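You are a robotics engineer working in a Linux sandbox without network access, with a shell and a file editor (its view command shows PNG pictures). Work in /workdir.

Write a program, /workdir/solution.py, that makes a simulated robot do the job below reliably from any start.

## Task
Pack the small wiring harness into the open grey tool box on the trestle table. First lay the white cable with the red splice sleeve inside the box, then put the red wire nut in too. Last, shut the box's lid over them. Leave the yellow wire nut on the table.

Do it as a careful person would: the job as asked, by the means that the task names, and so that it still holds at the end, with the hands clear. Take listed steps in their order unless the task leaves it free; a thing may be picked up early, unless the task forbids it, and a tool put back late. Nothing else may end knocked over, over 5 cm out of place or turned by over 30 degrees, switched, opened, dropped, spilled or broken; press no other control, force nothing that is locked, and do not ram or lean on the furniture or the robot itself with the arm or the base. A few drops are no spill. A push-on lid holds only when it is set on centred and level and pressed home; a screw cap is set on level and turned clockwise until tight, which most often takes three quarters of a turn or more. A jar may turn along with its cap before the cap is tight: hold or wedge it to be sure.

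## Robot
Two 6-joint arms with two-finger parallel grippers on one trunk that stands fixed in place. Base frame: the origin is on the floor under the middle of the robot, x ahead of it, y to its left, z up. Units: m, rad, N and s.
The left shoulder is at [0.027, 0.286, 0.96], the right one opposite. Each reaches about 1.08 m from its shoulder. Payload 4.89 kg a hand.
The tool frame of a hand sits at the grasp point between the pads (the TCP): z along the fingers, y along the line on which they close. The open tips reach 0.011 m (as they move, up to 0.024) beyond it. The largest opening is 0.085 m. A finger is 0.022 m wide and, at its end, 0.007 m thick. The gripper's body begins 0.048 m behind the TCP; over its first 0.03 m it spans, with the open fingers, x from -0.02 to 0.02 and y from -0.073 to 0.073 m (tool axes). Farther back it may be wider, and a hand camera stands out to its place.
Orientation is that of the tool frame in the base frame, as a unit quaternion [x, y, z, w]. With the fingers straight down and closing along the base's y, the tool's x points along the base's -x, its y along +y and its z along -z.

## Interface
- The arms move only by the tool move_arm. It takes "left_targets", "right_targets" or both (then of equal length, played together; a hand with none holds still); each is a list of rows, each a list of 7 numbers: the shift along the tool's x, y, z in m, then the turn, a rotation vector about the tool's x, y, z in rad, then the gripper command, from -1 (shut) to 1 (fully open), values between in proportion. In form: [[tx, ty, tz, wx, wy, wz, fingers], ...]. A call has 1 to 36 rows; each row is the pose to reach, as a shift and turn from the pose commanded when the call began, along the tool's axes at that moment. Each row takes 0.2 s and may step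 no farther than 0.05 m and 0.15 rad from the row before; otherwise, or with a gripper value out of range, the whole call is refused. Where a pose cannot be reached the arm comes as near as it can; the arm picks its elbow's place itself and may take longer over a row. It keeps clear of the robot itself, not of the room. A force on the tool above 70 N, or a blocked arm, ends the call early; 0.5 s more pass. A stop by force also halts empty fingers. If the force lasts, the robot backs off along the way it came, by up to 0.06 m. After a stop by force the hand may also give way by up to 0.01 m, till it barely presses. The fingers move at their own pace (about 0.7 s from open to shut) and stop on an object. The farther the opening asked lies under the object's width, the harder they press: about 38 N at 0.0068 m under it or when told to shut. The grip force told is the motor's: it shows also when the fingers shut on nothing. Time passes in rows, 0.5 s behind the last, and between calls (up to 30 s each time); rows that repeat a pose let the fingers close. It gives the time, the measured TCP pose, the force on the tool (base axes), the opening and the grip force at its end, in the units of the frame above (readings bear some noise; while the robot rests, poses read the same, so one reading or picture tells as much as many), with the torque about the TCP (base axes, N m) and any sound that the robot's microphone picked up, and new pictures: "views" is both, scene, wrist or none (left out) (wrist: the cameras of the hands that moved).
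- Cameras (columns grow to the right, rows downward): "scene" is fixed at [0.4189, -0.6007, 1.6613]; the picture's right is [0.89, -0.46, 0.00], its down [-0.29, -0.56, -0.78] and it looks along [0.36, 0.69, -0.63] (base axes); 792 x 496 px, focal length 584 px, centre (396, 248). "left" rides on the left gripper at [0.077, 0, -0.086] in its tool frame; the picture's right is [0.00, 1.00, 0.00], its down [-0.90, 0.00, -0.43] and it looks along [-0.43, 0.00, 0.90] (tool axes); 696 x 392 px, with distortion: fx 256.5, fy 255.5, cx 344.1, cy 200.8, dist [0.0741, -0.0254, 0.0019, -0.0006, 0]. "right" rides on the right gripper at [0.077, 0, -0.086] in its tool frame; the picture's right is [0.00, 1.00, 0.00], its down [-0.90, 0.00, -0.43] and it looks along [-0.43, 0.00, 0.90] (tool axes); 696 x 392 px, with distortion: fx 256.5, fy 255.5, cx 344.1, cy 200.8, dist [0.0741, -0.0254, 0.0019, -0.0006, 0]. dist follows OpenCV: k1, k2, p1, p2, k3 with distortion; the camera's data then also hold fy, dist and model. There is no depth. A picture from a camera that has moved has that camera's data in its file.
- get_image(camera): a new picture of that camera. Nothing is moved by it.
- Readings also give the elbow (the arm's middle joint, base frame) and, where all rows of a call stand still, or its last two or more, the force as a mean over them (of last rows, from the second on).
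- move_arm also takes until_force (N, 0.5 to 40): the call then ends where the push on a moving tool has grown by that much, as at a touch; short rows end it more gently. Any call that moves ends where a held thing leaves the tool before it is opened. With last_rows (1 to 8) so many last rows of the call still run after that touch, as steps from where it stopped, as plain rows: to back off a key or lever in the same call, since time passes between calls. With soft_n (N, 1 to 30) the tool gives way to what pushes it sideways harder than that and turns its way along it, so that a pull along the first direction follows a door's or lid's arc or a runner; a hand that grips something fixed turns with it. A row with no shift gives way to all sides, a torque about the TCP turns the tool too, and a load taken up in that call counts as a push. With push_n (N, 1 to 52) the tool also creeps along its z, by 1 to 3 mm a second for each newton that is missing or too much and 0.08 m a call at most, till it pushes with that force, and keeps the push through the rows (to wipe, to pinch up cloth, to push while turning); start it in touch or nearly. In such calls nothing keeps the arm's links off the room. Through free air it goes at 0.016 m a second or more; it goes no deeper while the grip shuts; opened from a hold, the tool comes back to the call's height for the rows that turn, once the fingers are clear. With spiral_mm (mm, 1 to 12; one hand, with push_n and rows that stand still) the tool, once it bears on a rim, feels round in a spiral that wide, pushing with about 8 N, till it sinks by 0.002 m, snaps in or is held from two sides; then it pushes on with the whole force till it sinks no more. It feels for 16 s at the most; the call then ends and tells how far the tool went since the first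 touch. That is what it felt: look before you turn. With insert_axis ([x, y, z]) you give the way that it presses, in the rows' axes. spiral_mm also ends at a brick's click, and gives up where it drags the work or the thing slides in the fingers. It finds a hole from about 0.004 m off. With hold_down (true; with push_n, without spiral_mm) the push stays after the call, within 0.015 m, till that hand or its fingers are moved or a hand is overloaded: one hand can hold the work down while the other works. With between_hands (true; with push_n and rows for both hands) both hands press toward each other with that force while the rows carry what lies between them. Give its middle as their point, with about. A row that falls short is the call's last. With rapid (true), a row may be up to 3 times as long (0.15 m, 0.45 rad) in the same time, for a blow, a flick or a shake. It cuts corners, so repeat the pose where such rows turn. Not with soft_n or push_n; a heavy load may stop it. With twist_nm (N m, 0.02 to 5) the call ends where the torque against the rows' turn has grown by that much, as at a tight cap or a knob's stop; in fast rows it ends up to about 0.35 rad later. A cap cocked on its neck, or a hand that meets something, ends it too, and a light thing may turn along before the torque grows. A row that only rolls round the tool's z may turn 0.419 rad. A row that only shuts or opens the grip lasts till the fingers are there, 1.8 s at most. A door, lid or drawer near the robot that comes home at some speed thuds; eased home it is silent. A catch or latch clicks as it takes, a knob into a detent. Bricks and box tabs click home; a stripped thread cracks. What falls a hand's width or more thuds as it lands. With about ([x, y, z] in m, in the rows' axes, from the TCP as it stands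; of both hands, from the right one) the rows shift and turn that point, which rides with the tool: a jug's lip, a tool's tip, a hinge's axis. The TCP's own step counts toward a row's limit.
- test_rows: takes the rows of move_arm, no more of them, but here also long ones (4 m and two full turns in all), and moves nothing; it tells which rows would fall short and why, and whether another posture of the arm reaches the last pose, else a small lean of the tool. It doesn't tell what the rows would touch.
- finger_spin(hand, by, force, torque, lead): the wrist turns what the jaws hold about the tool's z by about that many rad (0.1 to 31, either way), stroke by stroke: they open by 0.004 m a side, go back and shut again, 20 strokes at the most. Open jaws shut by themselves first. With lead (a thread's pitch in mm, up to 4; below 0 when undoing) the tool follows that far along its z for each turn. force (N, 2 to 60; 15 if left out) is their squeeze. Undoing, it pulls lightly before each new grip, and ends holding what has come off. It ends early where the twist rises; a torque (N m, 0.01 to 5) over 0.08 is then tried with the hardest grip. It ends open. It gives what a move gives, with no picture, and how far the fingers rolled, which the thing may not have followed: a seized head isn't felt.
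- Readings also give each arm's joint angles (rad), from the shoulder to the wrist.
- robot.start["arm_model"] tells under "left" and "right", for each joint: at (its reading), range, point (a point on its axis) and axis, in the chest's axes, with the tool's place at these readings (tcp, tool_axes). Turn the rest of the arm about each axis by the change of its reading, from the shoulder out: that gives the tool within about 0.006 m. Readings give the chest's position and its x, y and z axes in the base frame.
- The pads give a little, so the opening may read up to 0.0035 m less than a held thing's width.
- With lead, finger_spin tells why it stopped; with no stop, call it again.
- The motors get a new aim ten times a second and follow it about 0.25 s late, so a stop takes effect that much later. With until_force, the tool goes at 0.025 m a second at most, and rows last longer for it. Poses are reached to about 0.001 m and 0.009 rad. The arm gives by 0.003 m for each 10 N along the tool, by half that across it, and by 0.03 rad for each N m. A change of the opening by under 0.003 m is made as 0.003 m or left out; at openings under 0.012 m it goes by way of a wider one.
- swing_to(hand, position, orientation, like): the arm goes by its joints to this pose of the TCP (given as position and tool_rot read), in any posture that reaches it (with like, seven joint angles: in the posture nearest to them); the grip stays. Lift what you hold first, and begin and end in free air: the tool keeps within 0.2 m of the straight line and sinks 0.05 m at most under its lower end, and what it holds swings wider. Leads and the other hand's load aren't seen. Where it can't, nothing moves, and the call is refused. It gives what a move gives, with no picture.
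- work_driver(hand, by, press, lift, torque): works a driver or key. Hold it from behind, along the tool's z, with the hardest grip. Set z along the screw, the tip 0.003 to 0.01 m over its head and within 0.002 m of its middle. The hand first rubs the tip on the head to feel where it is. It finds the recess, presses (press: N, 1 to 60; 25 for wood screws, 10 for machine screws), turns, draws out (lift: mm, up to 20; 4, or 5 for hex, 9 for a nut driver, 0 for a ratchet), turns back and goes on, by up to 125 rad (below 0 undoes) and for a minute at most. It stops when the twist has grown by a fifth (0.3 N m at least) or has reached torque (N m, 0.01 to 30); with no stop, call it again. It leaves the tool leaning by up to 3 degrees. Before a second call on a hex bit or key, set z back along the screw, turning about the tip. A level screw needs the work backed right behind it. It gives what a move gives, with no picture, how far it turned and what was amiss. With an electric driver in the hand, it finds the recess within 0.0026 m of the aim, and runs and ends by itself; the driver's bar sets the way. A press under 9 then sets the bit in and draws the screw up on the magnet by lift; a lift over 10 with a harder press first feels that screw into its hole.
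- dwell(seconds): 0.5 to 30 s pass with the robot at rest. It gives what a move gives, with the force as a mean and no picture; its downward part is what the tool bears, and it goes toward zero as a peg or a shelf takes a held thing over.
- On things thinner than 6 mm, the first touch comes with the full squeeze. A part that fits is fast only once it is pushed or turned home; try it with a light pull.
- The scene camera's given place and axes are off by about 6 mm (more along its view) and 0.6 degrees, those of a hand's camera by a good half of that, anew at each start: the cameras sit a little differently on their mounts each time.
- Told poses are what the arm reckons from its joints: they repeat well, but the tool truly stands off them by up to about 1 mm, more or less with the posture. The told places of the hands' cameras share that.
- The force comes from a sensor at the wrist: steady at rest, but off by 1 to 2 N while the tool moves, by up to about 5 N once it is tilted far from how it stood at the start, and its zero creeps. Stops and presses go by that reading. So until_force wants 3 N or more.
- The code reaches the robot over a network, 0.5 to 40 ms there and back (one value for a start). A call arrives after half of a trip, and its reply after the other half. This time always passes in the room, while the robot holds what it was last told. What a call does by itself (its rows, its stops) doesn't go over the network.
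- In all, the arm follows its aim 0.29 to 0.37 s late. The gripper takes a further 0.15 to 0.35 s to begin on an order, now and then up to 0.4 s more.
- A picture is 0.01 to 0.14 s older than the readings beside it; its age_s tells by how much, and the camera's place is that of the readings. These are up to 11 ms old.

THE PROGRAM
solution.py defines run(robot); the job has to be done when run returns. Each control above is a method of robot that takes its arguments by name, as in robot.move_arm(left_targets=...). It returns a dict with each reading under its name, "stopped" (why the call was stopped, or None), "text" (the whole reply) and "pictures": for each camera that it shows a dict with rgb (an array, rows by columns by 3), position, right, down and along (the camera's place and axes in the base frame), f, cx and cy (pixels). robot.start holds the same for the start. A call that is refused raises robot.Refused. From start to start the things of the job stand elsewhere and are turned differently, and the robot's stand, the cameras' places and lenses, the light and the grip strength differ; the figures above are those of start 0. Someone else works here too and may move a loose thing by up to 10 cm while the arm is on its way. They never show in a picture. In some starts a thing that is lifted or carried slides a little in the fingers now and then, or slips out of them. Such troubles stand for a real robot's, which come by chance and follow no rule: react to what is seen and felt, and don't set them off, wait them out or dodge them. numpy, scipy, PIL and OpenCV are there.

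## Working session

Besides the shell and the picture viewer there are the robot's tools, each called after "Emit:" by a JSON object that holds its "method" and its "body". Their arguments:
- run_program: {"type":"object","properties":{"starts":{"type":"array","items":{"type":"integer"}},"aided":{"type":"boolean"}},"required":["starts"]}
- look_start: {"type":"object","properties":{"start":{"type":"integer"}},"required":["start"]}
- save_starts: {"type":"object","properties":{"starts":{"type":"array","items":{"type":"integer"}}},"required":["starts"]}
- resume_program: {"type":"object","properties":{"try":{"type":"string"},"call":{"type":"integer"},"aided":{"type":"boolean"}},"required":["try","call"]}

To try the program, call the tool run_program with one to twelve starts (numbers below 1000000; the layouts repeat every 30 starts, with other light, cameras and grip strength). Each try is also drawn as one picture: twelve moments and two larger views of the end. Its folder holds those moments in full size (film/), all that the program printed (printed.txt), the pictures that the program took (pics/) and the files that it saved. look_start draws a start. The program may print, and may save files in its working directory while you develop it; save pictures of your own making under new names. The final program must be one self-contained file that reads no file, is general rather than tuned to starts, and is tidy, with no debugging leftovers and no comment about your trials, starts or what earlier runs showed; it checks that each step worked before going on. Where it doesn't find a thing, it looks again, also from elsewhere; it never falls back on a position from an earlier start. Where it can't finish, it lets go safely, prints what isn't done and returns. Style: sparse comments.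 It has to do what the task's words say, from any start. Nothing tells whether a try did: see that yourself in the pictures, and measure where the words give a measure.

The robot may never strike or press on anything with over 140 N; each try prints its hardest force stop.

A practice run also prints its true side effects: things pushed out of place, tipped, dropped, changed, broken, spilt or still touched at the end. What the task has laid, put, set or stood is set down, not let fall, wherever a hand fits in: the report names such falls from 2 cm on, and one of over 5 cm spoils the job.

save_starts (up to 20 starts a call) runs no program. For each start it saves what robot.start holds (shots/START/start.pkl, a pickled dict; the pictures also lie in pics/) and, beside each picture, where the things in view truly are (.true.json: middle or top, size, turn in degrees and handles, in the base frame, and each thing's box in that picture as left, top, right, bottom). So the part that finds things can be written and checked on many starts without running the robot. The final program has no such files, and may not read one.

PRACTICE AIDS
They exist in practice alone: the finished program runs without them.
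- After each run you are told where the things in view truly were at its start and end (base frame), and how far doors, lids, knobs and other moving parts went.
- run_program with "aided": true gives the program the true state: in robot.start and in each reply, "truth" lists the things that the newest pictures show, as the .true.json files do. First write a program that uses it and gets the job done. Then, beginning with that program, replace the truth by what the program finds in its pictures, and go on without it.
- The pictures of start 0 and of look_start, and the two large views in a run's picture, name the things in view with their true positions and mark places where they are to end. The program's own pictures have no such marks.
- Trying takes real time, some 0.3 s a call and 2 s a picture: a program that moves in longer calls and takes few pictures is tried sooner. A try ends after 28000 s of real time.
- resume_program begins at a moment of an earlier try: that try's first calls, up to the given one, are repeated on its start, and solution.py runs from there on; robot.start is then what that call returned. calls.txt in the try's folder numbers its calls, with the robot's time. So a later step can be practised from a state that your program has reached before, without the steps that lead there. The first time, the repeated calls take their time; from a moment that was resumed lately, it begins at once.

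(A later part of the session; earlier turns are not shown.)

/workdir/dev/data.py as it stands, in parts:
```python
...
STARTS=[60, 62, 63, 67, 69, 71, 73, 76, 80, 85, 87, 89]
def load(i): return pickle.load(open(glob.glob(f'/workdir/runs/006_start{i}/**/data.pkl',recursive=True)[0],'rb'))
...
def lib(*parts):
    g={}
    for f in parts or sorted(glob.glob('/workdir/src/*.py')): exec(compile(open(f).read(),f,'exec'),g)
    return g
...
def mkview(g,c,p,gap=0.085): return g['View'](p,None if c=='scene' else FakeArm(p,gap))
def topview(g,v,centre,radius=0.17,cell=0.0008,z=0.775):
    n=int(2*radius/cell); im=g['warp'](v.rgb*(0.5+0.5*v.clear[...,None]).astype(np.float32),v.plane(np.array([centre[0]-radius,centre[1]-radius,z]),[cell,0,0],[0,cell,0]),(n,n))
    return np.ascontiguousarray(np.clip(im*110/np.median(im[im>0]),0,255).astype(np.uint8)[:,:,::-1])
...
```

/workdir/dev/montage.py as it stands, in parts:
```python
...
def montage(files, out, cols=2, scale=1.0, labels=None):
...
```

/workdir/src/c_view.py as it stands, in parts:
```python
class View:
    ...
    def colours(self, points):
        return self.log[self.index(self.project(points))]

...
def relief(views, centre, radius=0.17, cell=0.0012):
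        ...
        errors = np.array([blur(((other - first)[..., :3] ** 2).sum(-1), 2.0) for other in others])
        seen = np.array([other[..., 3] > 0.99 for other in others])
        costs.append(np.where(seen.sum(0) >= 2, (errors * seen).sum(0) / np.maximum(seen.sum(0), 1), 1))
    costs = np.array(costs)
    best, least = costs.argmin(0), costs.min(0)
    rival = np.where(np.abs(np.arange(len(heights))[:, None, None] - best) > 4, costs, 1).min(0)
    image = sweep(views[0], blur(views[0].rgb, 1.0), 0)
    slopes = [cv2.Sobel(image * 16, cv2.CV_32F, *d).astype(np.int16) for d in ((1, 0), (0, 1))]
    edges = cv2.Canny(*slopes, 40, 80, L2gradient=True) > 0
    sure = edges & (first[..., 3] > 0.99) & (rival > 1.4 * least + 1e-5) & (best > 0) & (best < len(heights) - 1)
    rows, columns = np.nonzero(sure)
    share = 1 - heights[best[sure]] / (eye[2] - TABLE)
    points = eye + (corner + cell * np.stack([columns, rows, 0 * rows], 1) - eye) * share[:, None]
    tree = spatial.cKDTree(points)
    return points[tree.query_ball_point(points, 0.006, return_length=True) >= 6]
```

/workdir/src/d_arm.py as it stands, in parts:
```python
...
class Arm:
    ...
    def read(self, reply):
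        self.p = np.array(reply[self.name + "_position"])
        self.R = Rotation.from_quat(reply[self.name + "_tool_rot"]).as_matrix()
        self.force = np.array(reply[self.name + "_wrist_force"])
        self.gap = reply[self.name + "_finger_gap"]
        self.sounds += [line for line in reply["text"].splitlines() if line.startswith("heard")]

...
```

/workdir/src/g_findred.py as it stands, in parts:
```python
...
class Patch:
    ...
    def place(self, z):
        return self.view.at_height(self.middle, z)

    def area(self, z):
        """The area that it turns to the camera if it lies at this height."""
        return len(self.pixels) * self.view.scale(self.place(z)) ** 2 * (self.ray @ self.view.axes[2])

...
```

```bash
cd /workdir && cat dev/t_feat.py dev/t_tri.py dev/t_box2.py dev/tab.py dev/montage.py && python3 -c "
import json
print(json.dumps(json.load(open('shots/11/pics/000_scene.true.json')),indent=0)[:3500].replace('\n',' '))"
```

```text
from data import *
g=lib(); T=0.775
def feats(p):
    z=T+0.01; ax,l,w=p.shape(z); S=p.surround(z); own=np.median(p.view.log[p.view.index(p.pixels)],0)
    wood=((S[:,0]-S[:,2]>0.12)&(S[:,1]-own[1]>0.35)&(g['redness'](S)<0.25)).mean()
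    c=p.place(z); n=np.cross([0,0,1],ax); t=np.linspace(0.038,0.078,10)[:,None]; W=[]
    for s in (-1,1):
        m=p.view.colours(c+s*t*ax)[:,2]; sd=np.maximum(p.view.colours(c+s*t*ax+0.014*n)[:,2],p.view.colours(c+s*t*ax-0.014*n)[:,2]); W.append(np.median(m-sd))
    return [p.area(z)*1e4,l*1e3,w*1e3,wood,p.peak,min(W),max(W)]
R={}
def add(v,tr,tag,i):
    for p in g['patches'](v):
        if not p.whole: continue
        c=p.place(T+0.01); tol=0.04 if tag=='scene' else 0.02
        k='nut' if np.linalg.norm(c[:2]-tr['wire nut']['centre'][:2])<tol else 'cab' if np.linalg.norm(c[:2]-tr['sleeved cable splice']['centre'][:2])<tol else 'oth'
        R.setdefault((tag,k),[]).append(feats(p)+[i,*c[:2]])
for i in range(40):
    for c,p in pickle.load(open(f'shots/{i}/start.pkl','rb'))['pictures'].items(): add(mkview(g,c,p),truth(i),'scene' if c=='scene' else 'far',i)
for i in STARTS:
    d=load(i)
    for t,c,p in d['pics']: add(mkview(g,c,p),d['truth'],'scene' if c=='scene' else 'far' if t in('start','survey') else 'near',i)
np.set_printoptions(suppress=True,precision=2,linewidth=200)
for k in sorted(R):
    A=np.array(R[k]); print(k,len(A))
    if k[1]!='oth': print(np.percentile(A[:,:7],[0,5,50,95,100],axis=0))
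    elif k[0]=='near':
        B=A[(A[:,0]<6)&(A[:,0]>1)&(A[:,1]<36)]; print(B[np.argsort(-B[:,3])[:12]])
        B=A[(A[:,1]<75)&(A[:,1]>40)&(A[:,2]<25)]; print(B[np.argsort(-B[:,5])[:5]])
from data import *
g=lib(); T=0.775
np.set_printoptions(suppress=True,precision=1,linewidth=200)
for i in STARTS:
    d=load(i); s=f'{i}'
    for name in ('wire nut','sleeved cable splice'):
        c=np.array(d['truth'][name]['centre']); P=[]
        for t,cam,p in d['pics']:
            if t==name:
                v=mkview(g,cam,p); q=min(g['patches'](v),key=lambda q:np.linalg.norm(q.place(T+0.01)-c)); P.append(q); 
        R=FakeArm([p for t,cam,p in d['pics'] if t==name][0]).R
        M=[np.eye(3)-np.outer(q.ray,q.ray) for q in P]; X=np.linalg.solve(sum(M),sum(m@q.view.eye for m,q in zip(M,P)))
        res=max(np.linalg.norm(m@(X-q.view.eye)) for m,q in zip(M,P))
        ax=P[0].shape(T+0.01); ye=(np.degrees(np.arctan2(ax[0][1],ax[0][0]))-d['truth'][name]['yaw']+90)%180-90
        s+=f' | {name[:4]} tool err {((X-c)@R*1000)} dz {(X-c)[2]*1000:.1f} res {res*1000:.1f} yawerr {ye:.0f} l,w {ax[1]*1000:.0f},{ax[2]*1000:.0f}'
    print(s)
from data import *
from multiprocessing import Pool
g=lib()
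def err(B,b):
    return np.r_[(B.pose[:2]-b['centre'][:2])*1000,(np.degrees(B.pose[2])-b['yaw']+180)%360-180].round(1)
def parts(V,B):
    P,D=g['box_outline'](B.lid,0.01); W=B.world(P); D=D@B.axes.T; lid=P[:,2]>0.126; out=[]
    for m in (~lid,lid):
        e=[]
        for v in V:
            s=m&v.sees(W)&~B.hides(W,v.eye)
            if s.any(): e.append(g['edge_support'](v,W[s],D[s],1.0))
        e=np.concatenate(e) if e else np.zeros(1); out+=[round(float(e.mean()),2),len(e)]
    return out
def job(i):
    if i<40:
        d=pickle.load(open(f'shots/{i}/start.pkl','rb')); V=[mkview(g,c,p) for c,p in d['pictures'].items()]
    else: V=[mkview(g,c,p) for t,c,p in load(i)['pics'][:5]]
    b=truth(i)['tool box']; F=g['search_box'](V)
    good=[f for f in F if np.abs(err(f[0],b)/[30,30,8]).max()<=1]; riv=[f for f in F if np.abs(err(f[0],b)/[30,30,8]).max()>1]
    s=f'{i} '
    for f in good[:1]+riv[:1]: s+=f'| {err(f[0],b)} {f[1]:.2f} {parts(V,f[0])} '
    return s+('' if good and good[0][1]>riv[0][1]+0.04 else ' <<<<')
with Pool(2) as p:
    for s in p.imap(job,list(range(40))+STARTS): print(s,flush=True)
import json,pickle,sys
for i in map(int,sys.argv[1:]):
    T={}
    for c in ('scene','left','right'):
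        for t in json.load(open(f'shots/{i}/pics/000_{c}.true.json'))['things']: T[t['name']]=t
    s=f'{i:2d} '
    for n in sorted(T):
        t=T[n]
        if 'lid' in n: s+=f"| lid piv{t['pivot']} ax{t['axis']} {t['now']} h{t['handles']}"
        else: s+=f"| {n[:6]} {t['centre']} y{t.get('yaw')} t{t.get('tilt')}"
    print(s.replace(', ',','))
import sys, cv2, numpy as np
def montage(files, out, cols=2, scale=1.0, labels=None):
    ims=[cv2.imread(f) if isinstance(f,str) else f for f in files]
    ims=[cv2.resize(i,None,fx=scale,fy=scale,interpolation=cv2.INTER_AREA if scale<1 else cv2.INTER_CUBIC) for i in ims]
    h=max(i.shape[0] for i in ims); w=max(i.shape[1] for i in ims)
    rows=(len(ims)+cols-1)//cols
    M=np.zeros((rows*h,cols*w,3),np.uint8)
    for k,i in enumerate(ims):
        r,c=divmod(k,cols); M[r*h:r*h+i.shape[0],c*w:c*w+i.shape[1]]=i
        if labels: cv2.putText(M,str(labels[k]),(c*w+4,r*h+16),0,0.55,(0,255,255),2)
    cv2.imwrite(out,M)
if __name__=='__main__':
    montage(sys.argv[4:],sys.argv[1],int(sys.argv[2]),float(sys.argv[3]))
{ "time_s": 0.0, "things": [ { "name": "sleeved cable splice", "centre": [ 0.696, 0.166, 0.78 ], "size": [ 0.17, 0.012, 0.01 ], "yaw": -104.0, "tilt": 0, "foot_top_z": [ 0.775, 0.785 ], "box": [ 359, 361, 379, 445 ] }, { "name": "tool box", "centre": [ 0.69, -0.15, 0.836 ], "size": [ 0.4, 0.208, 0.123 ], "yaw": -90.0, "tilt": 0, "foot_top_z": [ 0.775, 0.898 ], "box": [ 309, 173, 417, 349 ] }, { "name": "wire nut", "centre": [ 0.942, 0.12, 0.788 ], "size": [ 0.024, 0.017, 0.026 ], "yaw": 63.0, "tilt": 0, "foot_top_z": [ 0.775, 0.801 ], "box": [ 240, 384, 249, 398 ] }, { "name": "tool box lid", "centre": [ 0.865, -0.15, 0.992 ], "handles": [ [ 0.857, -0.15, 1.104 ] ], "moves": "turns", "axis": [ 0.0, 1.0, 0.0 ], "pivot":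 [ 0.796, -0.15, 0.899 ], "now": 105.0, "shut_open": [ 0.0, 105.0 ], "box": [ 231, 113, 310, 325 ] } ] }
```

View /workdir/start0/pics/000_scene.png

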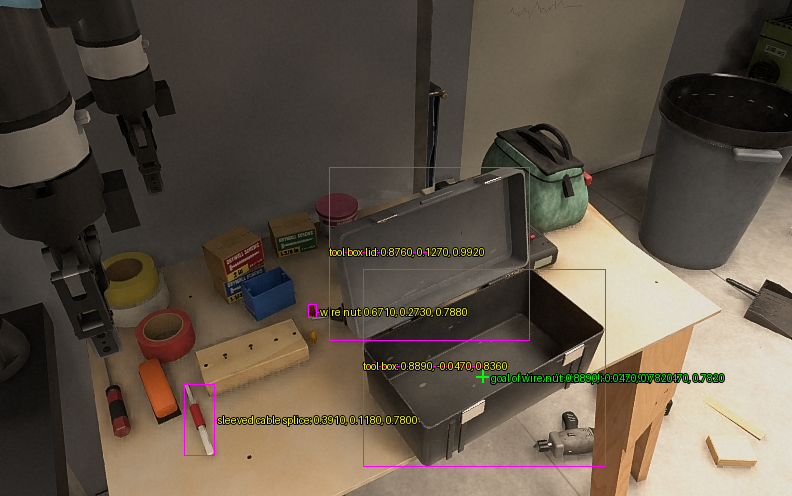

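```bash
cd /workdir/dev && cat > t_near.py <<'E'
from data import *
g=lib()
ims=[]
for i in STARTS:
    d=load(i); c=np.array(d['truth']['wire nut']['centre'])
    p=[p for t,cam,p in d['pics'] if t=='wire nut'][0]
    v=mkview(g,'left',p); ims.append(topview(g,v,c,0.12,0.0007))
montage(ims,'/workdir/view/near.png',4,1.0,STARTS)
E
python3 t_near.py
```

```text
(no output)
```

View /workdir/view/near.png

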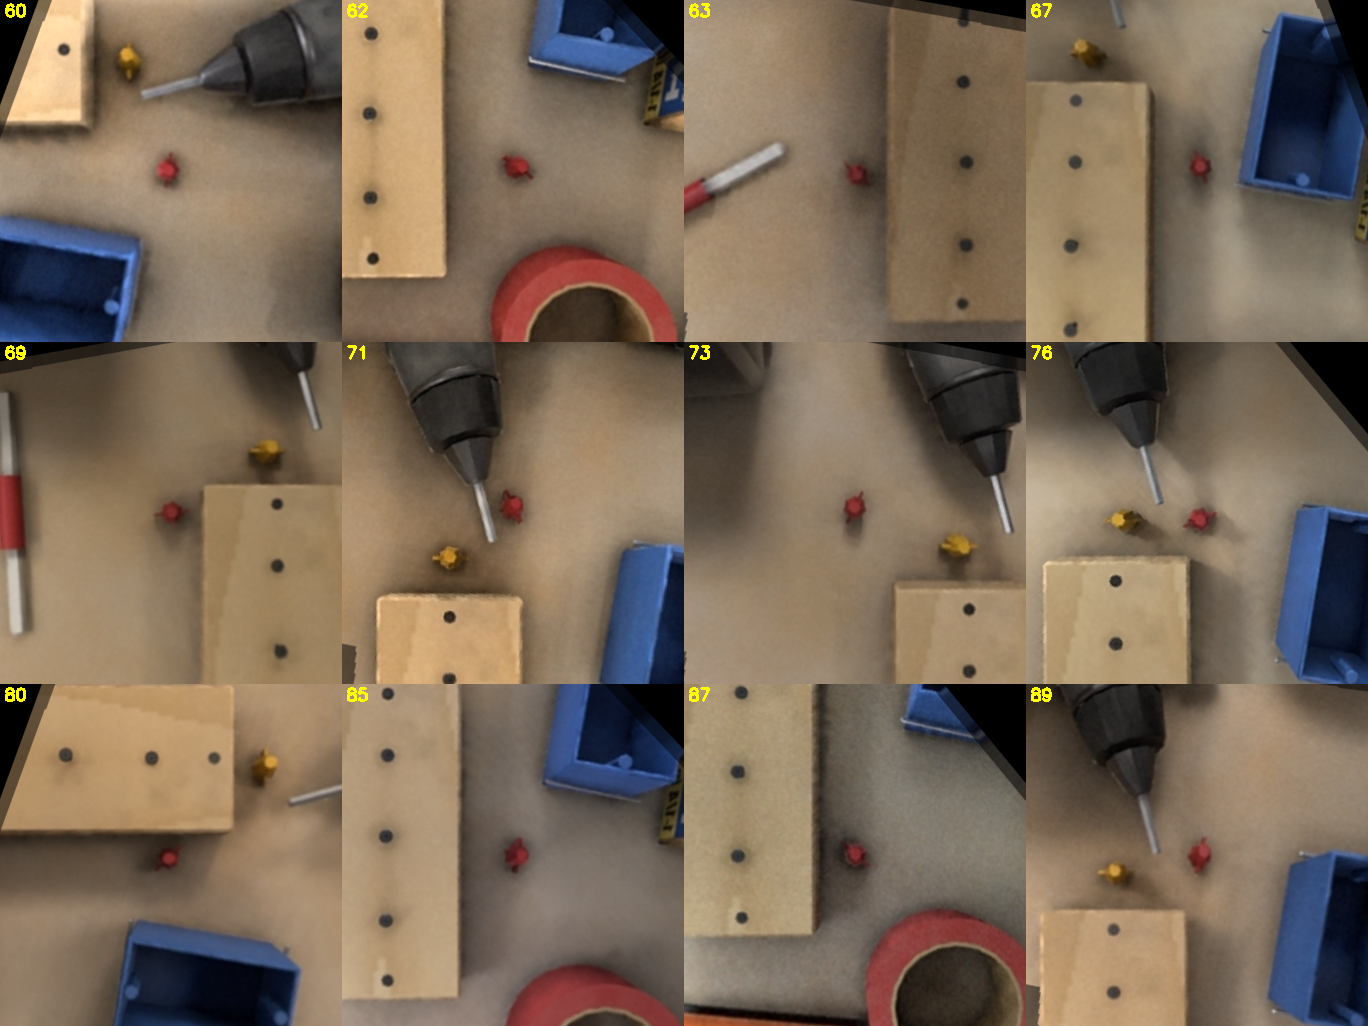

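```bash
cd /workdir && PYTHONPATH=dev python3 dev/t_feat.py; python3 - <<'E'
import pickle,numpy as np
P=[];Q=[]
for i in range(40):
    d=pickle.load(open(f'shots/{i}/start.pkl','rb')); P.append(d['left_position']+d['right_position']); Q.append(d['left_tool_rot']+d['right_tool_rot'])
print(np.min(P,0),np.max(P,0)); print(np.abs(Q).min(0),np.abs(Q).max(0))
E
```

```text
[ 0.342   0.0175  1.2144  0.3328 -0.3017  1.2145] [ 0.5188  0.2882  1.3275  0.4856 -0.1179  1.3316]
[0. 1. 0. 0. 0. 1. 0. 0.] [0.002 1.    0.002 0.001 0.001 1.    0.002 0.003]Traceback (most recent call last):
  File "/workdir/dev/t_feat.py", line 1, in <module>
    from data import *
  File "/workdir/dev/data.py", line 1, in <module>
    import pickle,glob,json,numpy as np,cv2,sys
ModuleNotFoundError: No module named 'cv2'
```

```bash
cd /workdir && echo "PYTHONPATH=$PYTHONPATH"; python3 dev/t_feat.py
```

```text
('far', 'cab') 99
[[ 4.88 37.65 13.88  0.42  0.81 -0.29 -0.02]
 [ 5.51 45.55 15.46  0.62  0.84  0.17  0.3 ]
 [ 7.   48.02 17.58  0.96  0.97  0.35  0.4 ]
 [ 8.17 50.7  22.49  1.    1.09  0.47  0.56]
 [ 8.7  51.73 23.35  1.    1.2   0.51  0.75]]
('far', 'nut') 67
[[ 0.49  8.34  5.81  0.62  0.61 -0.71 -0.16]
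 [ 0.85 13.54  7.73  0.71  0.66 -0.4  -0.07]
 [ 2.29 24.15 12.51  1.    0.93 -0.07 -0.02]
 [ 3.18 31.28 16.25  1.    1.08 -0.02  0.02]
 [ 3.35 35.07 17.88  1.    1.17 -0.01  0.07]]
('far', 'oth') 277
('near', 'cab') 83
[[ 5.8  49.09 15.75  0.33  0.87 -0.76  0.28]
 [ 6.45 49.32 16.03  0.54  0.95  0.29  0.35]
 [ 8.18 50.14 16.64  0.88  1.04  0.38  0.42]
 [ 9.04 51.3  18.81  1.    1.1   0.45  0.56]
 [ 9.18 53.29 20.53  1.    1.15  0.48  0.61]]
('near', 'nut') 93
[[ 0.26  8.74  4.23  0.5   0.75 -0.89 -0.16]
 [ 1.   12.83  9.93  0.66  0.9  -0.59 -0.13]
 [ 1.88 16.11 11.8   1.    1.04 -0.07 -0.02]
 [ 2.93 34.02 13.67  1.    1.19 -0.01  0.03]
 [ 3.19 38.39 15.53  1.    1.32  0.    0.1 ]]
('near', 'oth') 205
[[ 5.91 28.77 24.37  0.67  0.75 -0.1   0.   62.    0.9   0.58]
 [ 5.87 30.89 24.66  0.67  0.86 -0.02 -0.01 63.    0.9   0.48]
 [ 5.6  31.   23.51  0.67  0.73 -0.13 -0.08 62.    0.9   0.58]
 [ 5.7  32.92 23.46  0.67  0.62 -0.16  0.   85.    0.9   0.59]
 [ 5.02 30.91 21.86  0.67  0.59 -0.15 -0.01 87.    0.85  0.58]
 [ 5.76 29.88 23.94  0.62  0.64 -0.14 -0.01 85.    0.9   0.58]
 [ 5.14 27.58 22.33  0.62  0.61 -0.18 -0.01 87.    0.85  0.58]
 [ 5.41 29.87 22.91  0.58  0.64 -0.22 -0.   87.    0.85  0.58]
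 [ 5.17 29.68 22.88  0.54  0.91 -0.53 -0.04 85.    0.98  0.58]
 [ 5.09 30.82 22.25  0.54  0.92 -0.12 -0.01 85.    0.98  0.58]
 [ 4.89 31.79 22.13  0.54  0.89 -0.03  0.19 85.    0.98  0.58]
 [ 4.68 30.17 21.49  0.5   0.89 -0.27  0.   67.    0.93  0.54]]
[[ 4.81 50.51 12.07  0.    1.14 -0.17 -0.13 67.    0.92 -0.03]
 [ 4.86 56.37 11.91  0.    1.04 -0.25 -0.07 67.    0.93 -0.04]
 [ 5.02 57.18 12.02  0.    1.13 -0.27 -0.13 67.    0.92 -0.03]
 [ 5.24 66.56 11.75  0.04  1.11 -0.27 -0.14 67.    0.93 -0.04]
 [ 5.42 52.78 13.66  0.71  1.13 -0.33  0.01 80.    0.78  0.28]]
('scene', 'cab') 63
[[ 1.31 19.76  8.22  0.33  0.61 -0.34 -0.21]
 [ 5.86 45.72 15.4   0.67  0.91  0.05  0.18]
 [ 6.98 48.84 16.77  0.96  1.01  0.37  0.44]
 [ 7.98 52.83 20.78  1.    1.15  0.48  0.59]
 [ 8.38 53.58 25.83  1.    1.21  0.53  0.64]]
('scene', 'nut') 63
[[ 1.05 12.26  9.04  0.62  0.91 -1.35 -0.22]
 [ 1.6  16.37 10.03  0.71  0.94 -0.48 -0.12]
 [ 2.4  25.11 12.6   1.    1.08 -0.09 -0.03]
 [ 3.29 37.48 16.79  1.    1.23 -0.02  0.01]
 [ 3.54 39.68 17.39  1.    1.3  -0.    0.24]]
('scene', 'oth') 586
```

```bash
cd /workdir && python3 - <<'E'
import pickle,numpy as np
d=pickle.load(open('shots/0/start.pkl','rb')); print(d.keys()); print(d['arm_model']['left']['range']); print(d['text'][:600])
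E
cat > dev/t_yel.py <<'E'
from data import *
g=lib(); T=0.775
for i in STARTS:
    d=load(i); c=np.array(d['truth']['wire nut']['centre'])
    p=[p for t,cam,p in d['pics'] if t=='wire nut'][0]
    v=mkview(g,'left',p); s=f'{i} '
    for q in g['patches'](v,g['yellowness']):
        x=q.place(T+0.01)
        if np.linalg.norm(x-c)<0.2: s+=f'| {(x-c)[:2].round(3)} a{q.area(T+0.01)*1e4:.1f} pk{q.peak:.2f} '
    print(s)
E
python3 dev/t_yel.py; cat dev/t_relief.py
```

```text
dict_keys(['stopped', 'text', 't', 'left_position', 'left_tool_rot', 'left_wrist_force', 'left_wrist_torque', 'left_finger_gap', 'left_grip_force', 'left_joint angles', 'left_elbow', 'right_position', 'right_tool_rot', 'right_wrist_force', 'right_wrist_torque', 'right_finger_gap', 'right_grip_force', 'right_joint angles', 'right_elbow', 'chest position', 'chest axes', 'pictures', 'arm_model'])
[[-2.96706, 2.96706], [-1.65806, 1.95477], [0.0, 0.0], [0.03491, 2.86234], [-1.15192, 4.76475], [-2.96706, 2.96706], [-3.05433, 3.05433]]
t: 0.0
left_position: [0.4351, 0.1891, 1.2423]
left_tool_rot: [0.0, 1.0, 0.0, 0.0]
left_wrist_force: [0.0, 0.0, 0.0]
left_wrist_torque: [0.0, 0.0, 0.0]
left_finger_gap: 0.0853
left_grip_force: 0.2
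left_joint angles: [0.243, -0.14, 0.0, 1.443, 1.306, 1.571, 0.243]
left_elbow: [0.0009, 0.4272, 1.381]
right_position: [0.3525, -0.162, 1.3116]
right_tool_rot: [0.0, 1.0, 0.001, 0.0]
right_wrist_force: [0.0, 0.0, 0.0]
right_wrist_torque: [0.0, 0.0, 0.0]
right_finger_gap: 0.0853
right_grip_force: 0.0
right_joint angles: [0.37, -0.199, 0.0, 1.302, 1.103, 1.569, 0.37]
right_elbow: [-0.0212, -0.444, 1.37
60 | [-0.029 -0.074] a1.3 pk0.89 
62 | [-0.097 -0.162] a1.5 pk0.87 
63 
67 | [-0.074 -0.079] a0.9 pk0.76 
69 | [ 0.064 -0.042] a1.4 pk0.88 
71 | [-0.044  0.031] a0.9 pk0.66 
73 | [0.069 0.022] a1.4 pk0.78 
76 | [-0.05   0.004] a0.7 pk0.98 
80 | [-0.044  0.167] a0.1 pk0.58 | [-0.034  0.168] a0.1 pk0.58 | [ 0.062 -0.059] a0.8 pk0.82 | [-0.025  0.171] a0.1 pk0.58 
85 | [-0.085 -0.135] a1.2 pk0.68 
87 | [-0.072 -0.177] a1.3 pk0.88 
89 | [-0.056  0.015] a0.3 pk0.55 
from data import *
import time
g=lib(); ims=[]
for i in STARTS:
    d=load(i); V=[mkview(g,c,p) for t,c,p in d['pics'] if t=='wire nut']; c=np.array(d['truth']['wire nut']['centre'])
    t0=time.time(); P=g['relief'](V,c); print(i,len(P),round(time.time()-t0,2))
    im=topview(g,V[0],c); drawpts(im,P,c); ims.append(im)
montage(ims,'view/a.png',4,1.1,STARTS)
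```

```bash
cd /workdir && cat > dev/t_yel.py <<'E'
from data import *
g=lib(); T=0.775
Y={60:(-0.029,-0.074),62:(-0.097,-0.162),67:(-0.074,-0.079),69:(0.064,-0.042),71:(-0.044,0.031),73:(0.069,0.022),76:(-0.05,0.004),80:(0.062,-0.059),85:(-0.085,-0.135),87:(-0.072,-0.177),89:(-0.056,0.015)}
np.set_printoptions(precision=2,suppress=True)
for i in Y:
    d=load(i); c=np.array(d['truth']['wire nut']['centre'])
    p=[p for t,cam,p in d['pics'] if t=='wire nut'][0]
    v=mkview(g,'left',p); x=np.r_[c[:2]+Y[i],T+0.01]
    o=np.column_stack(g['grid'](np.linspace(-.004,.004,5),np.linspace(-.004,.004,5),[0]))
    L=v.colours(x+o); W=v.log[v.clear]
    print(i,'R-G',np.percentile(L[:,0]-L[:,1],[10,50,90]),'G-B',np.percentile(L[:,1]-L[:,2],[10,50,90]),'all G-B',np.percentile(W[:,1]-W[:,2],[50,90,97]))
E
python3 dev/t_yel.py; python3 dev/t_relief.py
```

```text
60 R-G [0.28 0.3  0.32] G-B [0.92 1.03 1.16] all G-B [0.14 0.32 0.36]
62 R-G [0.3  0.36 0.39] G-B [0.95 1.12 1.28] all G-B [0.21 0.44 0.77]
67 R-G [0.27 0.34 0.37] G-B [0.71 1.06 1.21] all G-B [0.15 0.27 0.46]
69 R-G [0.28 0.35 0.4 ] G-B [1.01 1.19 1.34] all G-B [0.21 0.31 0.43]
71 R-G [0.29 0.32 0.35] G-B [0.83 0.98 1.12] all G-B [0.21 0.36 0.41]
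73 R-G [0.26 0.28 0.33] G-B [0.96 1.09 1.21] all G-B [0.14 0.21 0.28]
76 R-G [0.21 0.27 0.31] G-B [0.78 0.89 1.06] all G-B [0.14 0.25 0.36]
80 R-G [0.31 0.4  0.44] G-B [0.88 1.06 1.38] all G-B [0.21 0.35 0.4 ]
85 R-G [0.29 0.3  0.32] G-B [0.9  0.99 1.1 ] all G-B [0.11 0.29 0.67]
87 R-G [0.23 0.25 0.28] G-B [0.93 0.99 1.1 ] all G-B [0.12 0.27 0.68]
89 R-G [0.27 0.32 0.36] G-B [0.64 0.8  0.98] all G-B [0.17 0.33 0.39]
60 5170 0.82
62 5969 0.74
63 2587 0.68
67 3871 0.68
69 3220 0.63
71 3991 0.73
73 3087 0.7
76 5248 0.84
80 4024 0.79
85 5510 0.73
87 4657 0.84
89 3908 0.76
```

View /workdir/view/a.png

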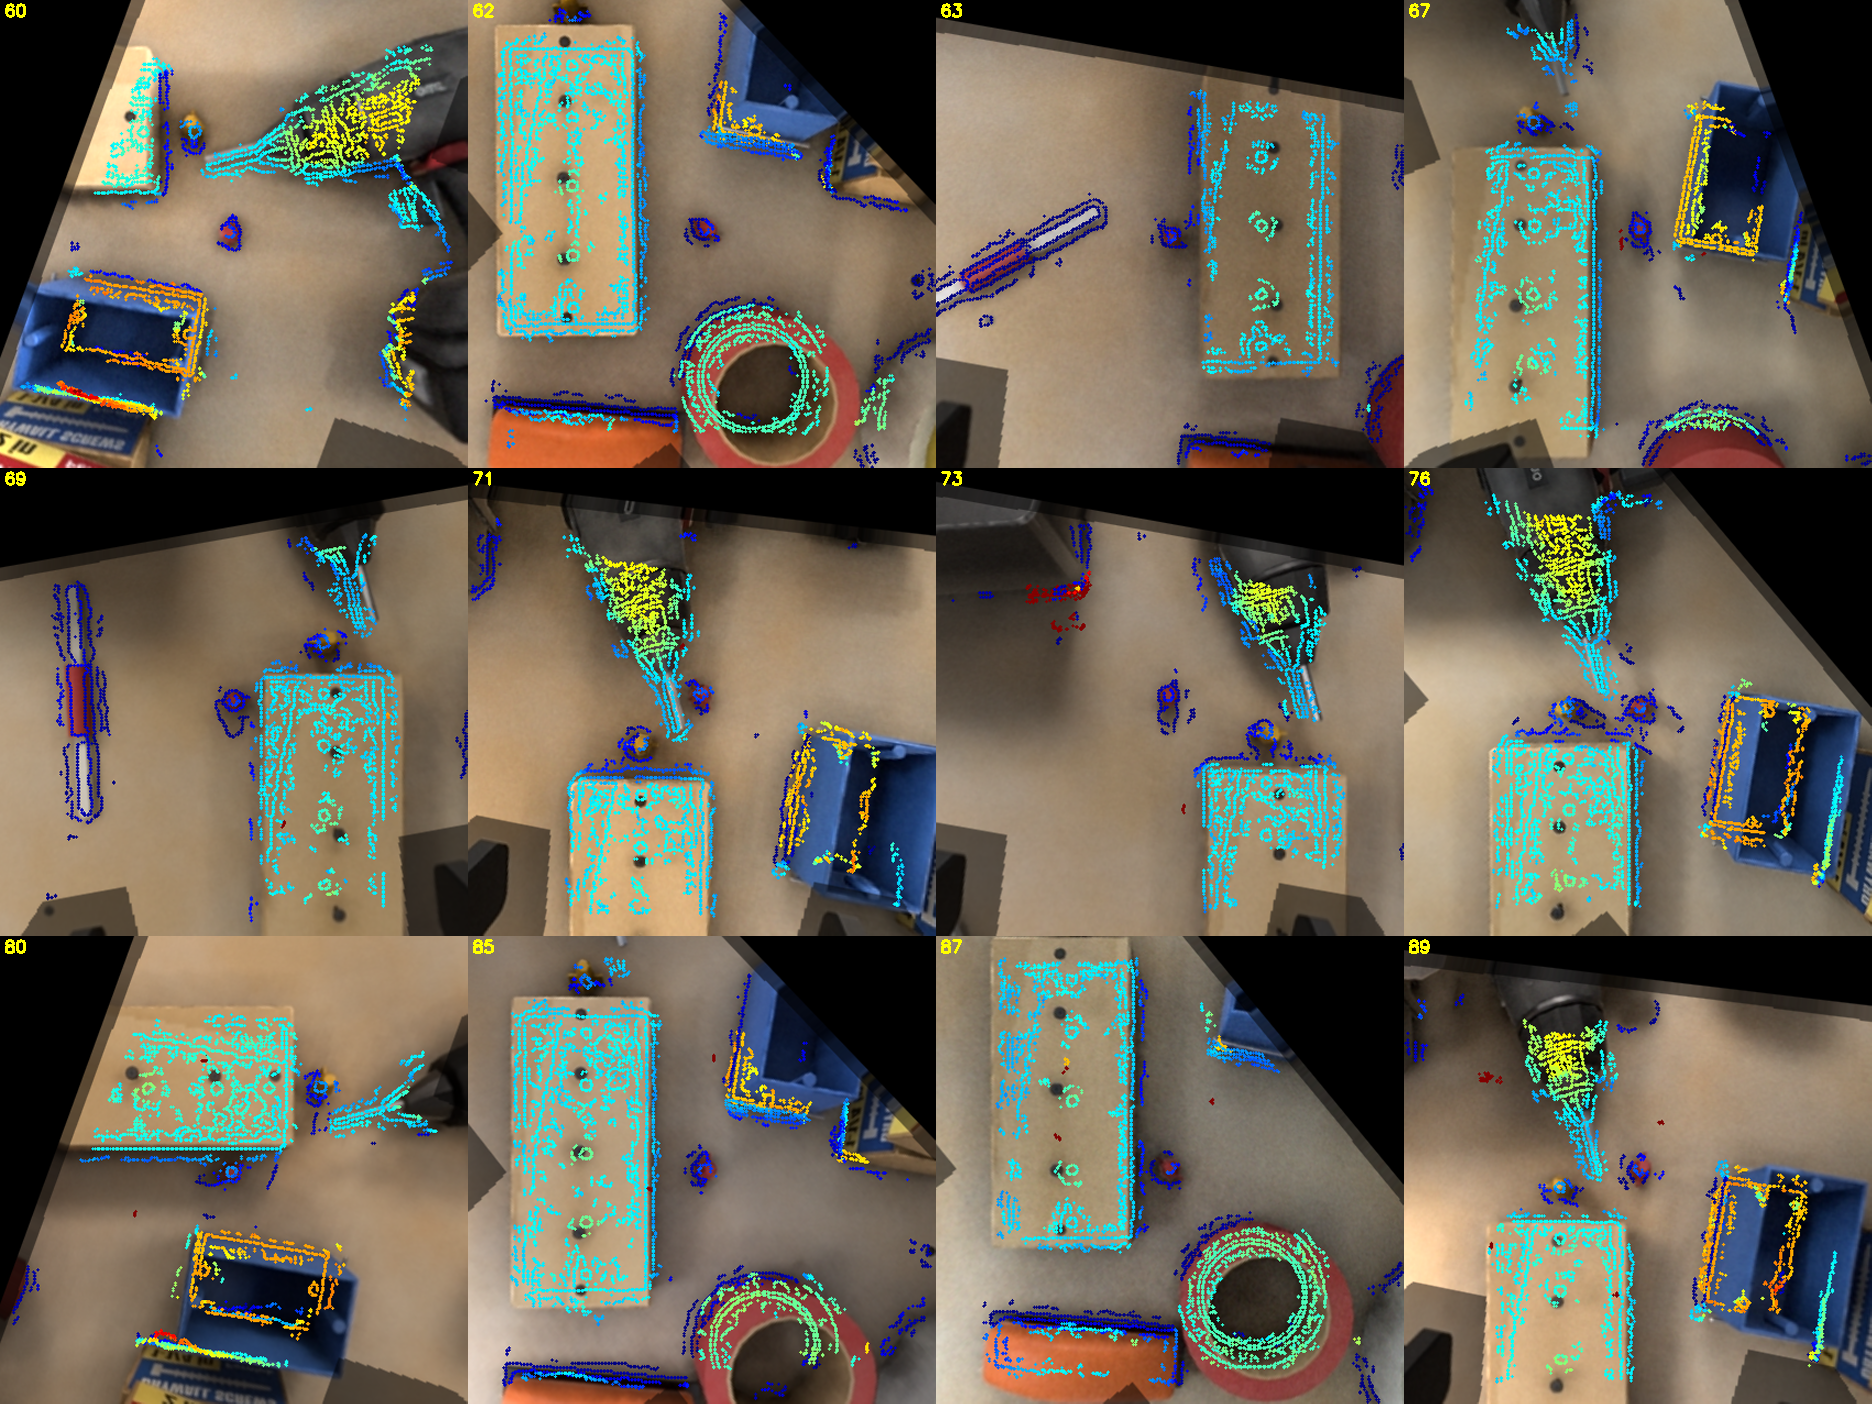

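```bash
cd /workdir && python3 - <<'E'
import re
s=open('src/c_view.py').read()
s=s.replace('''    edges = cv2.Canny(*slopes, 40, 80, L2gradient=True) > 0
''','''    steepness = np.hypot(*np.float32(slopes)).max(-1)
    edges = (cv2.Canny(*slopes, 80, 160, L2gradient=True) > 0) & (steepness > 0.4 * ndimage.maximum_filter(steepness, 11))
''')
s=s.replace('''    tree = spatial.cKDTree(points)
    return points[tree.query_ball_point(points, 0.006, return_length=True) >= 6]''','''    return points[spatial.cKDTree(points).query_ball_point(points, 0.01, return_length=True) >= 10]''')
open('src/c_view.py','w').write(s)
E
python3 dev/t_relief.py | tr '\n' ' '; python3 -c "
import cv2; i=cv2.imread('/workdir/view/a.png'); cv2.imwrite('/workdir/view/a.png',cv2.resize(i,None,fx=0.75,fy=0.75,interpolation=cv2.INTER_AREA))"
```

```text
60 3394 0.85 62 3187 0.82 63 1360 0.69 67 2114 0.82 69 1724 0.72 71 1921 0.68 73 1598 0.74 76 2788 0.81 80 2328 0.73 85 2938 0.9 87 2493 0.85 89 2180 0.7 
```

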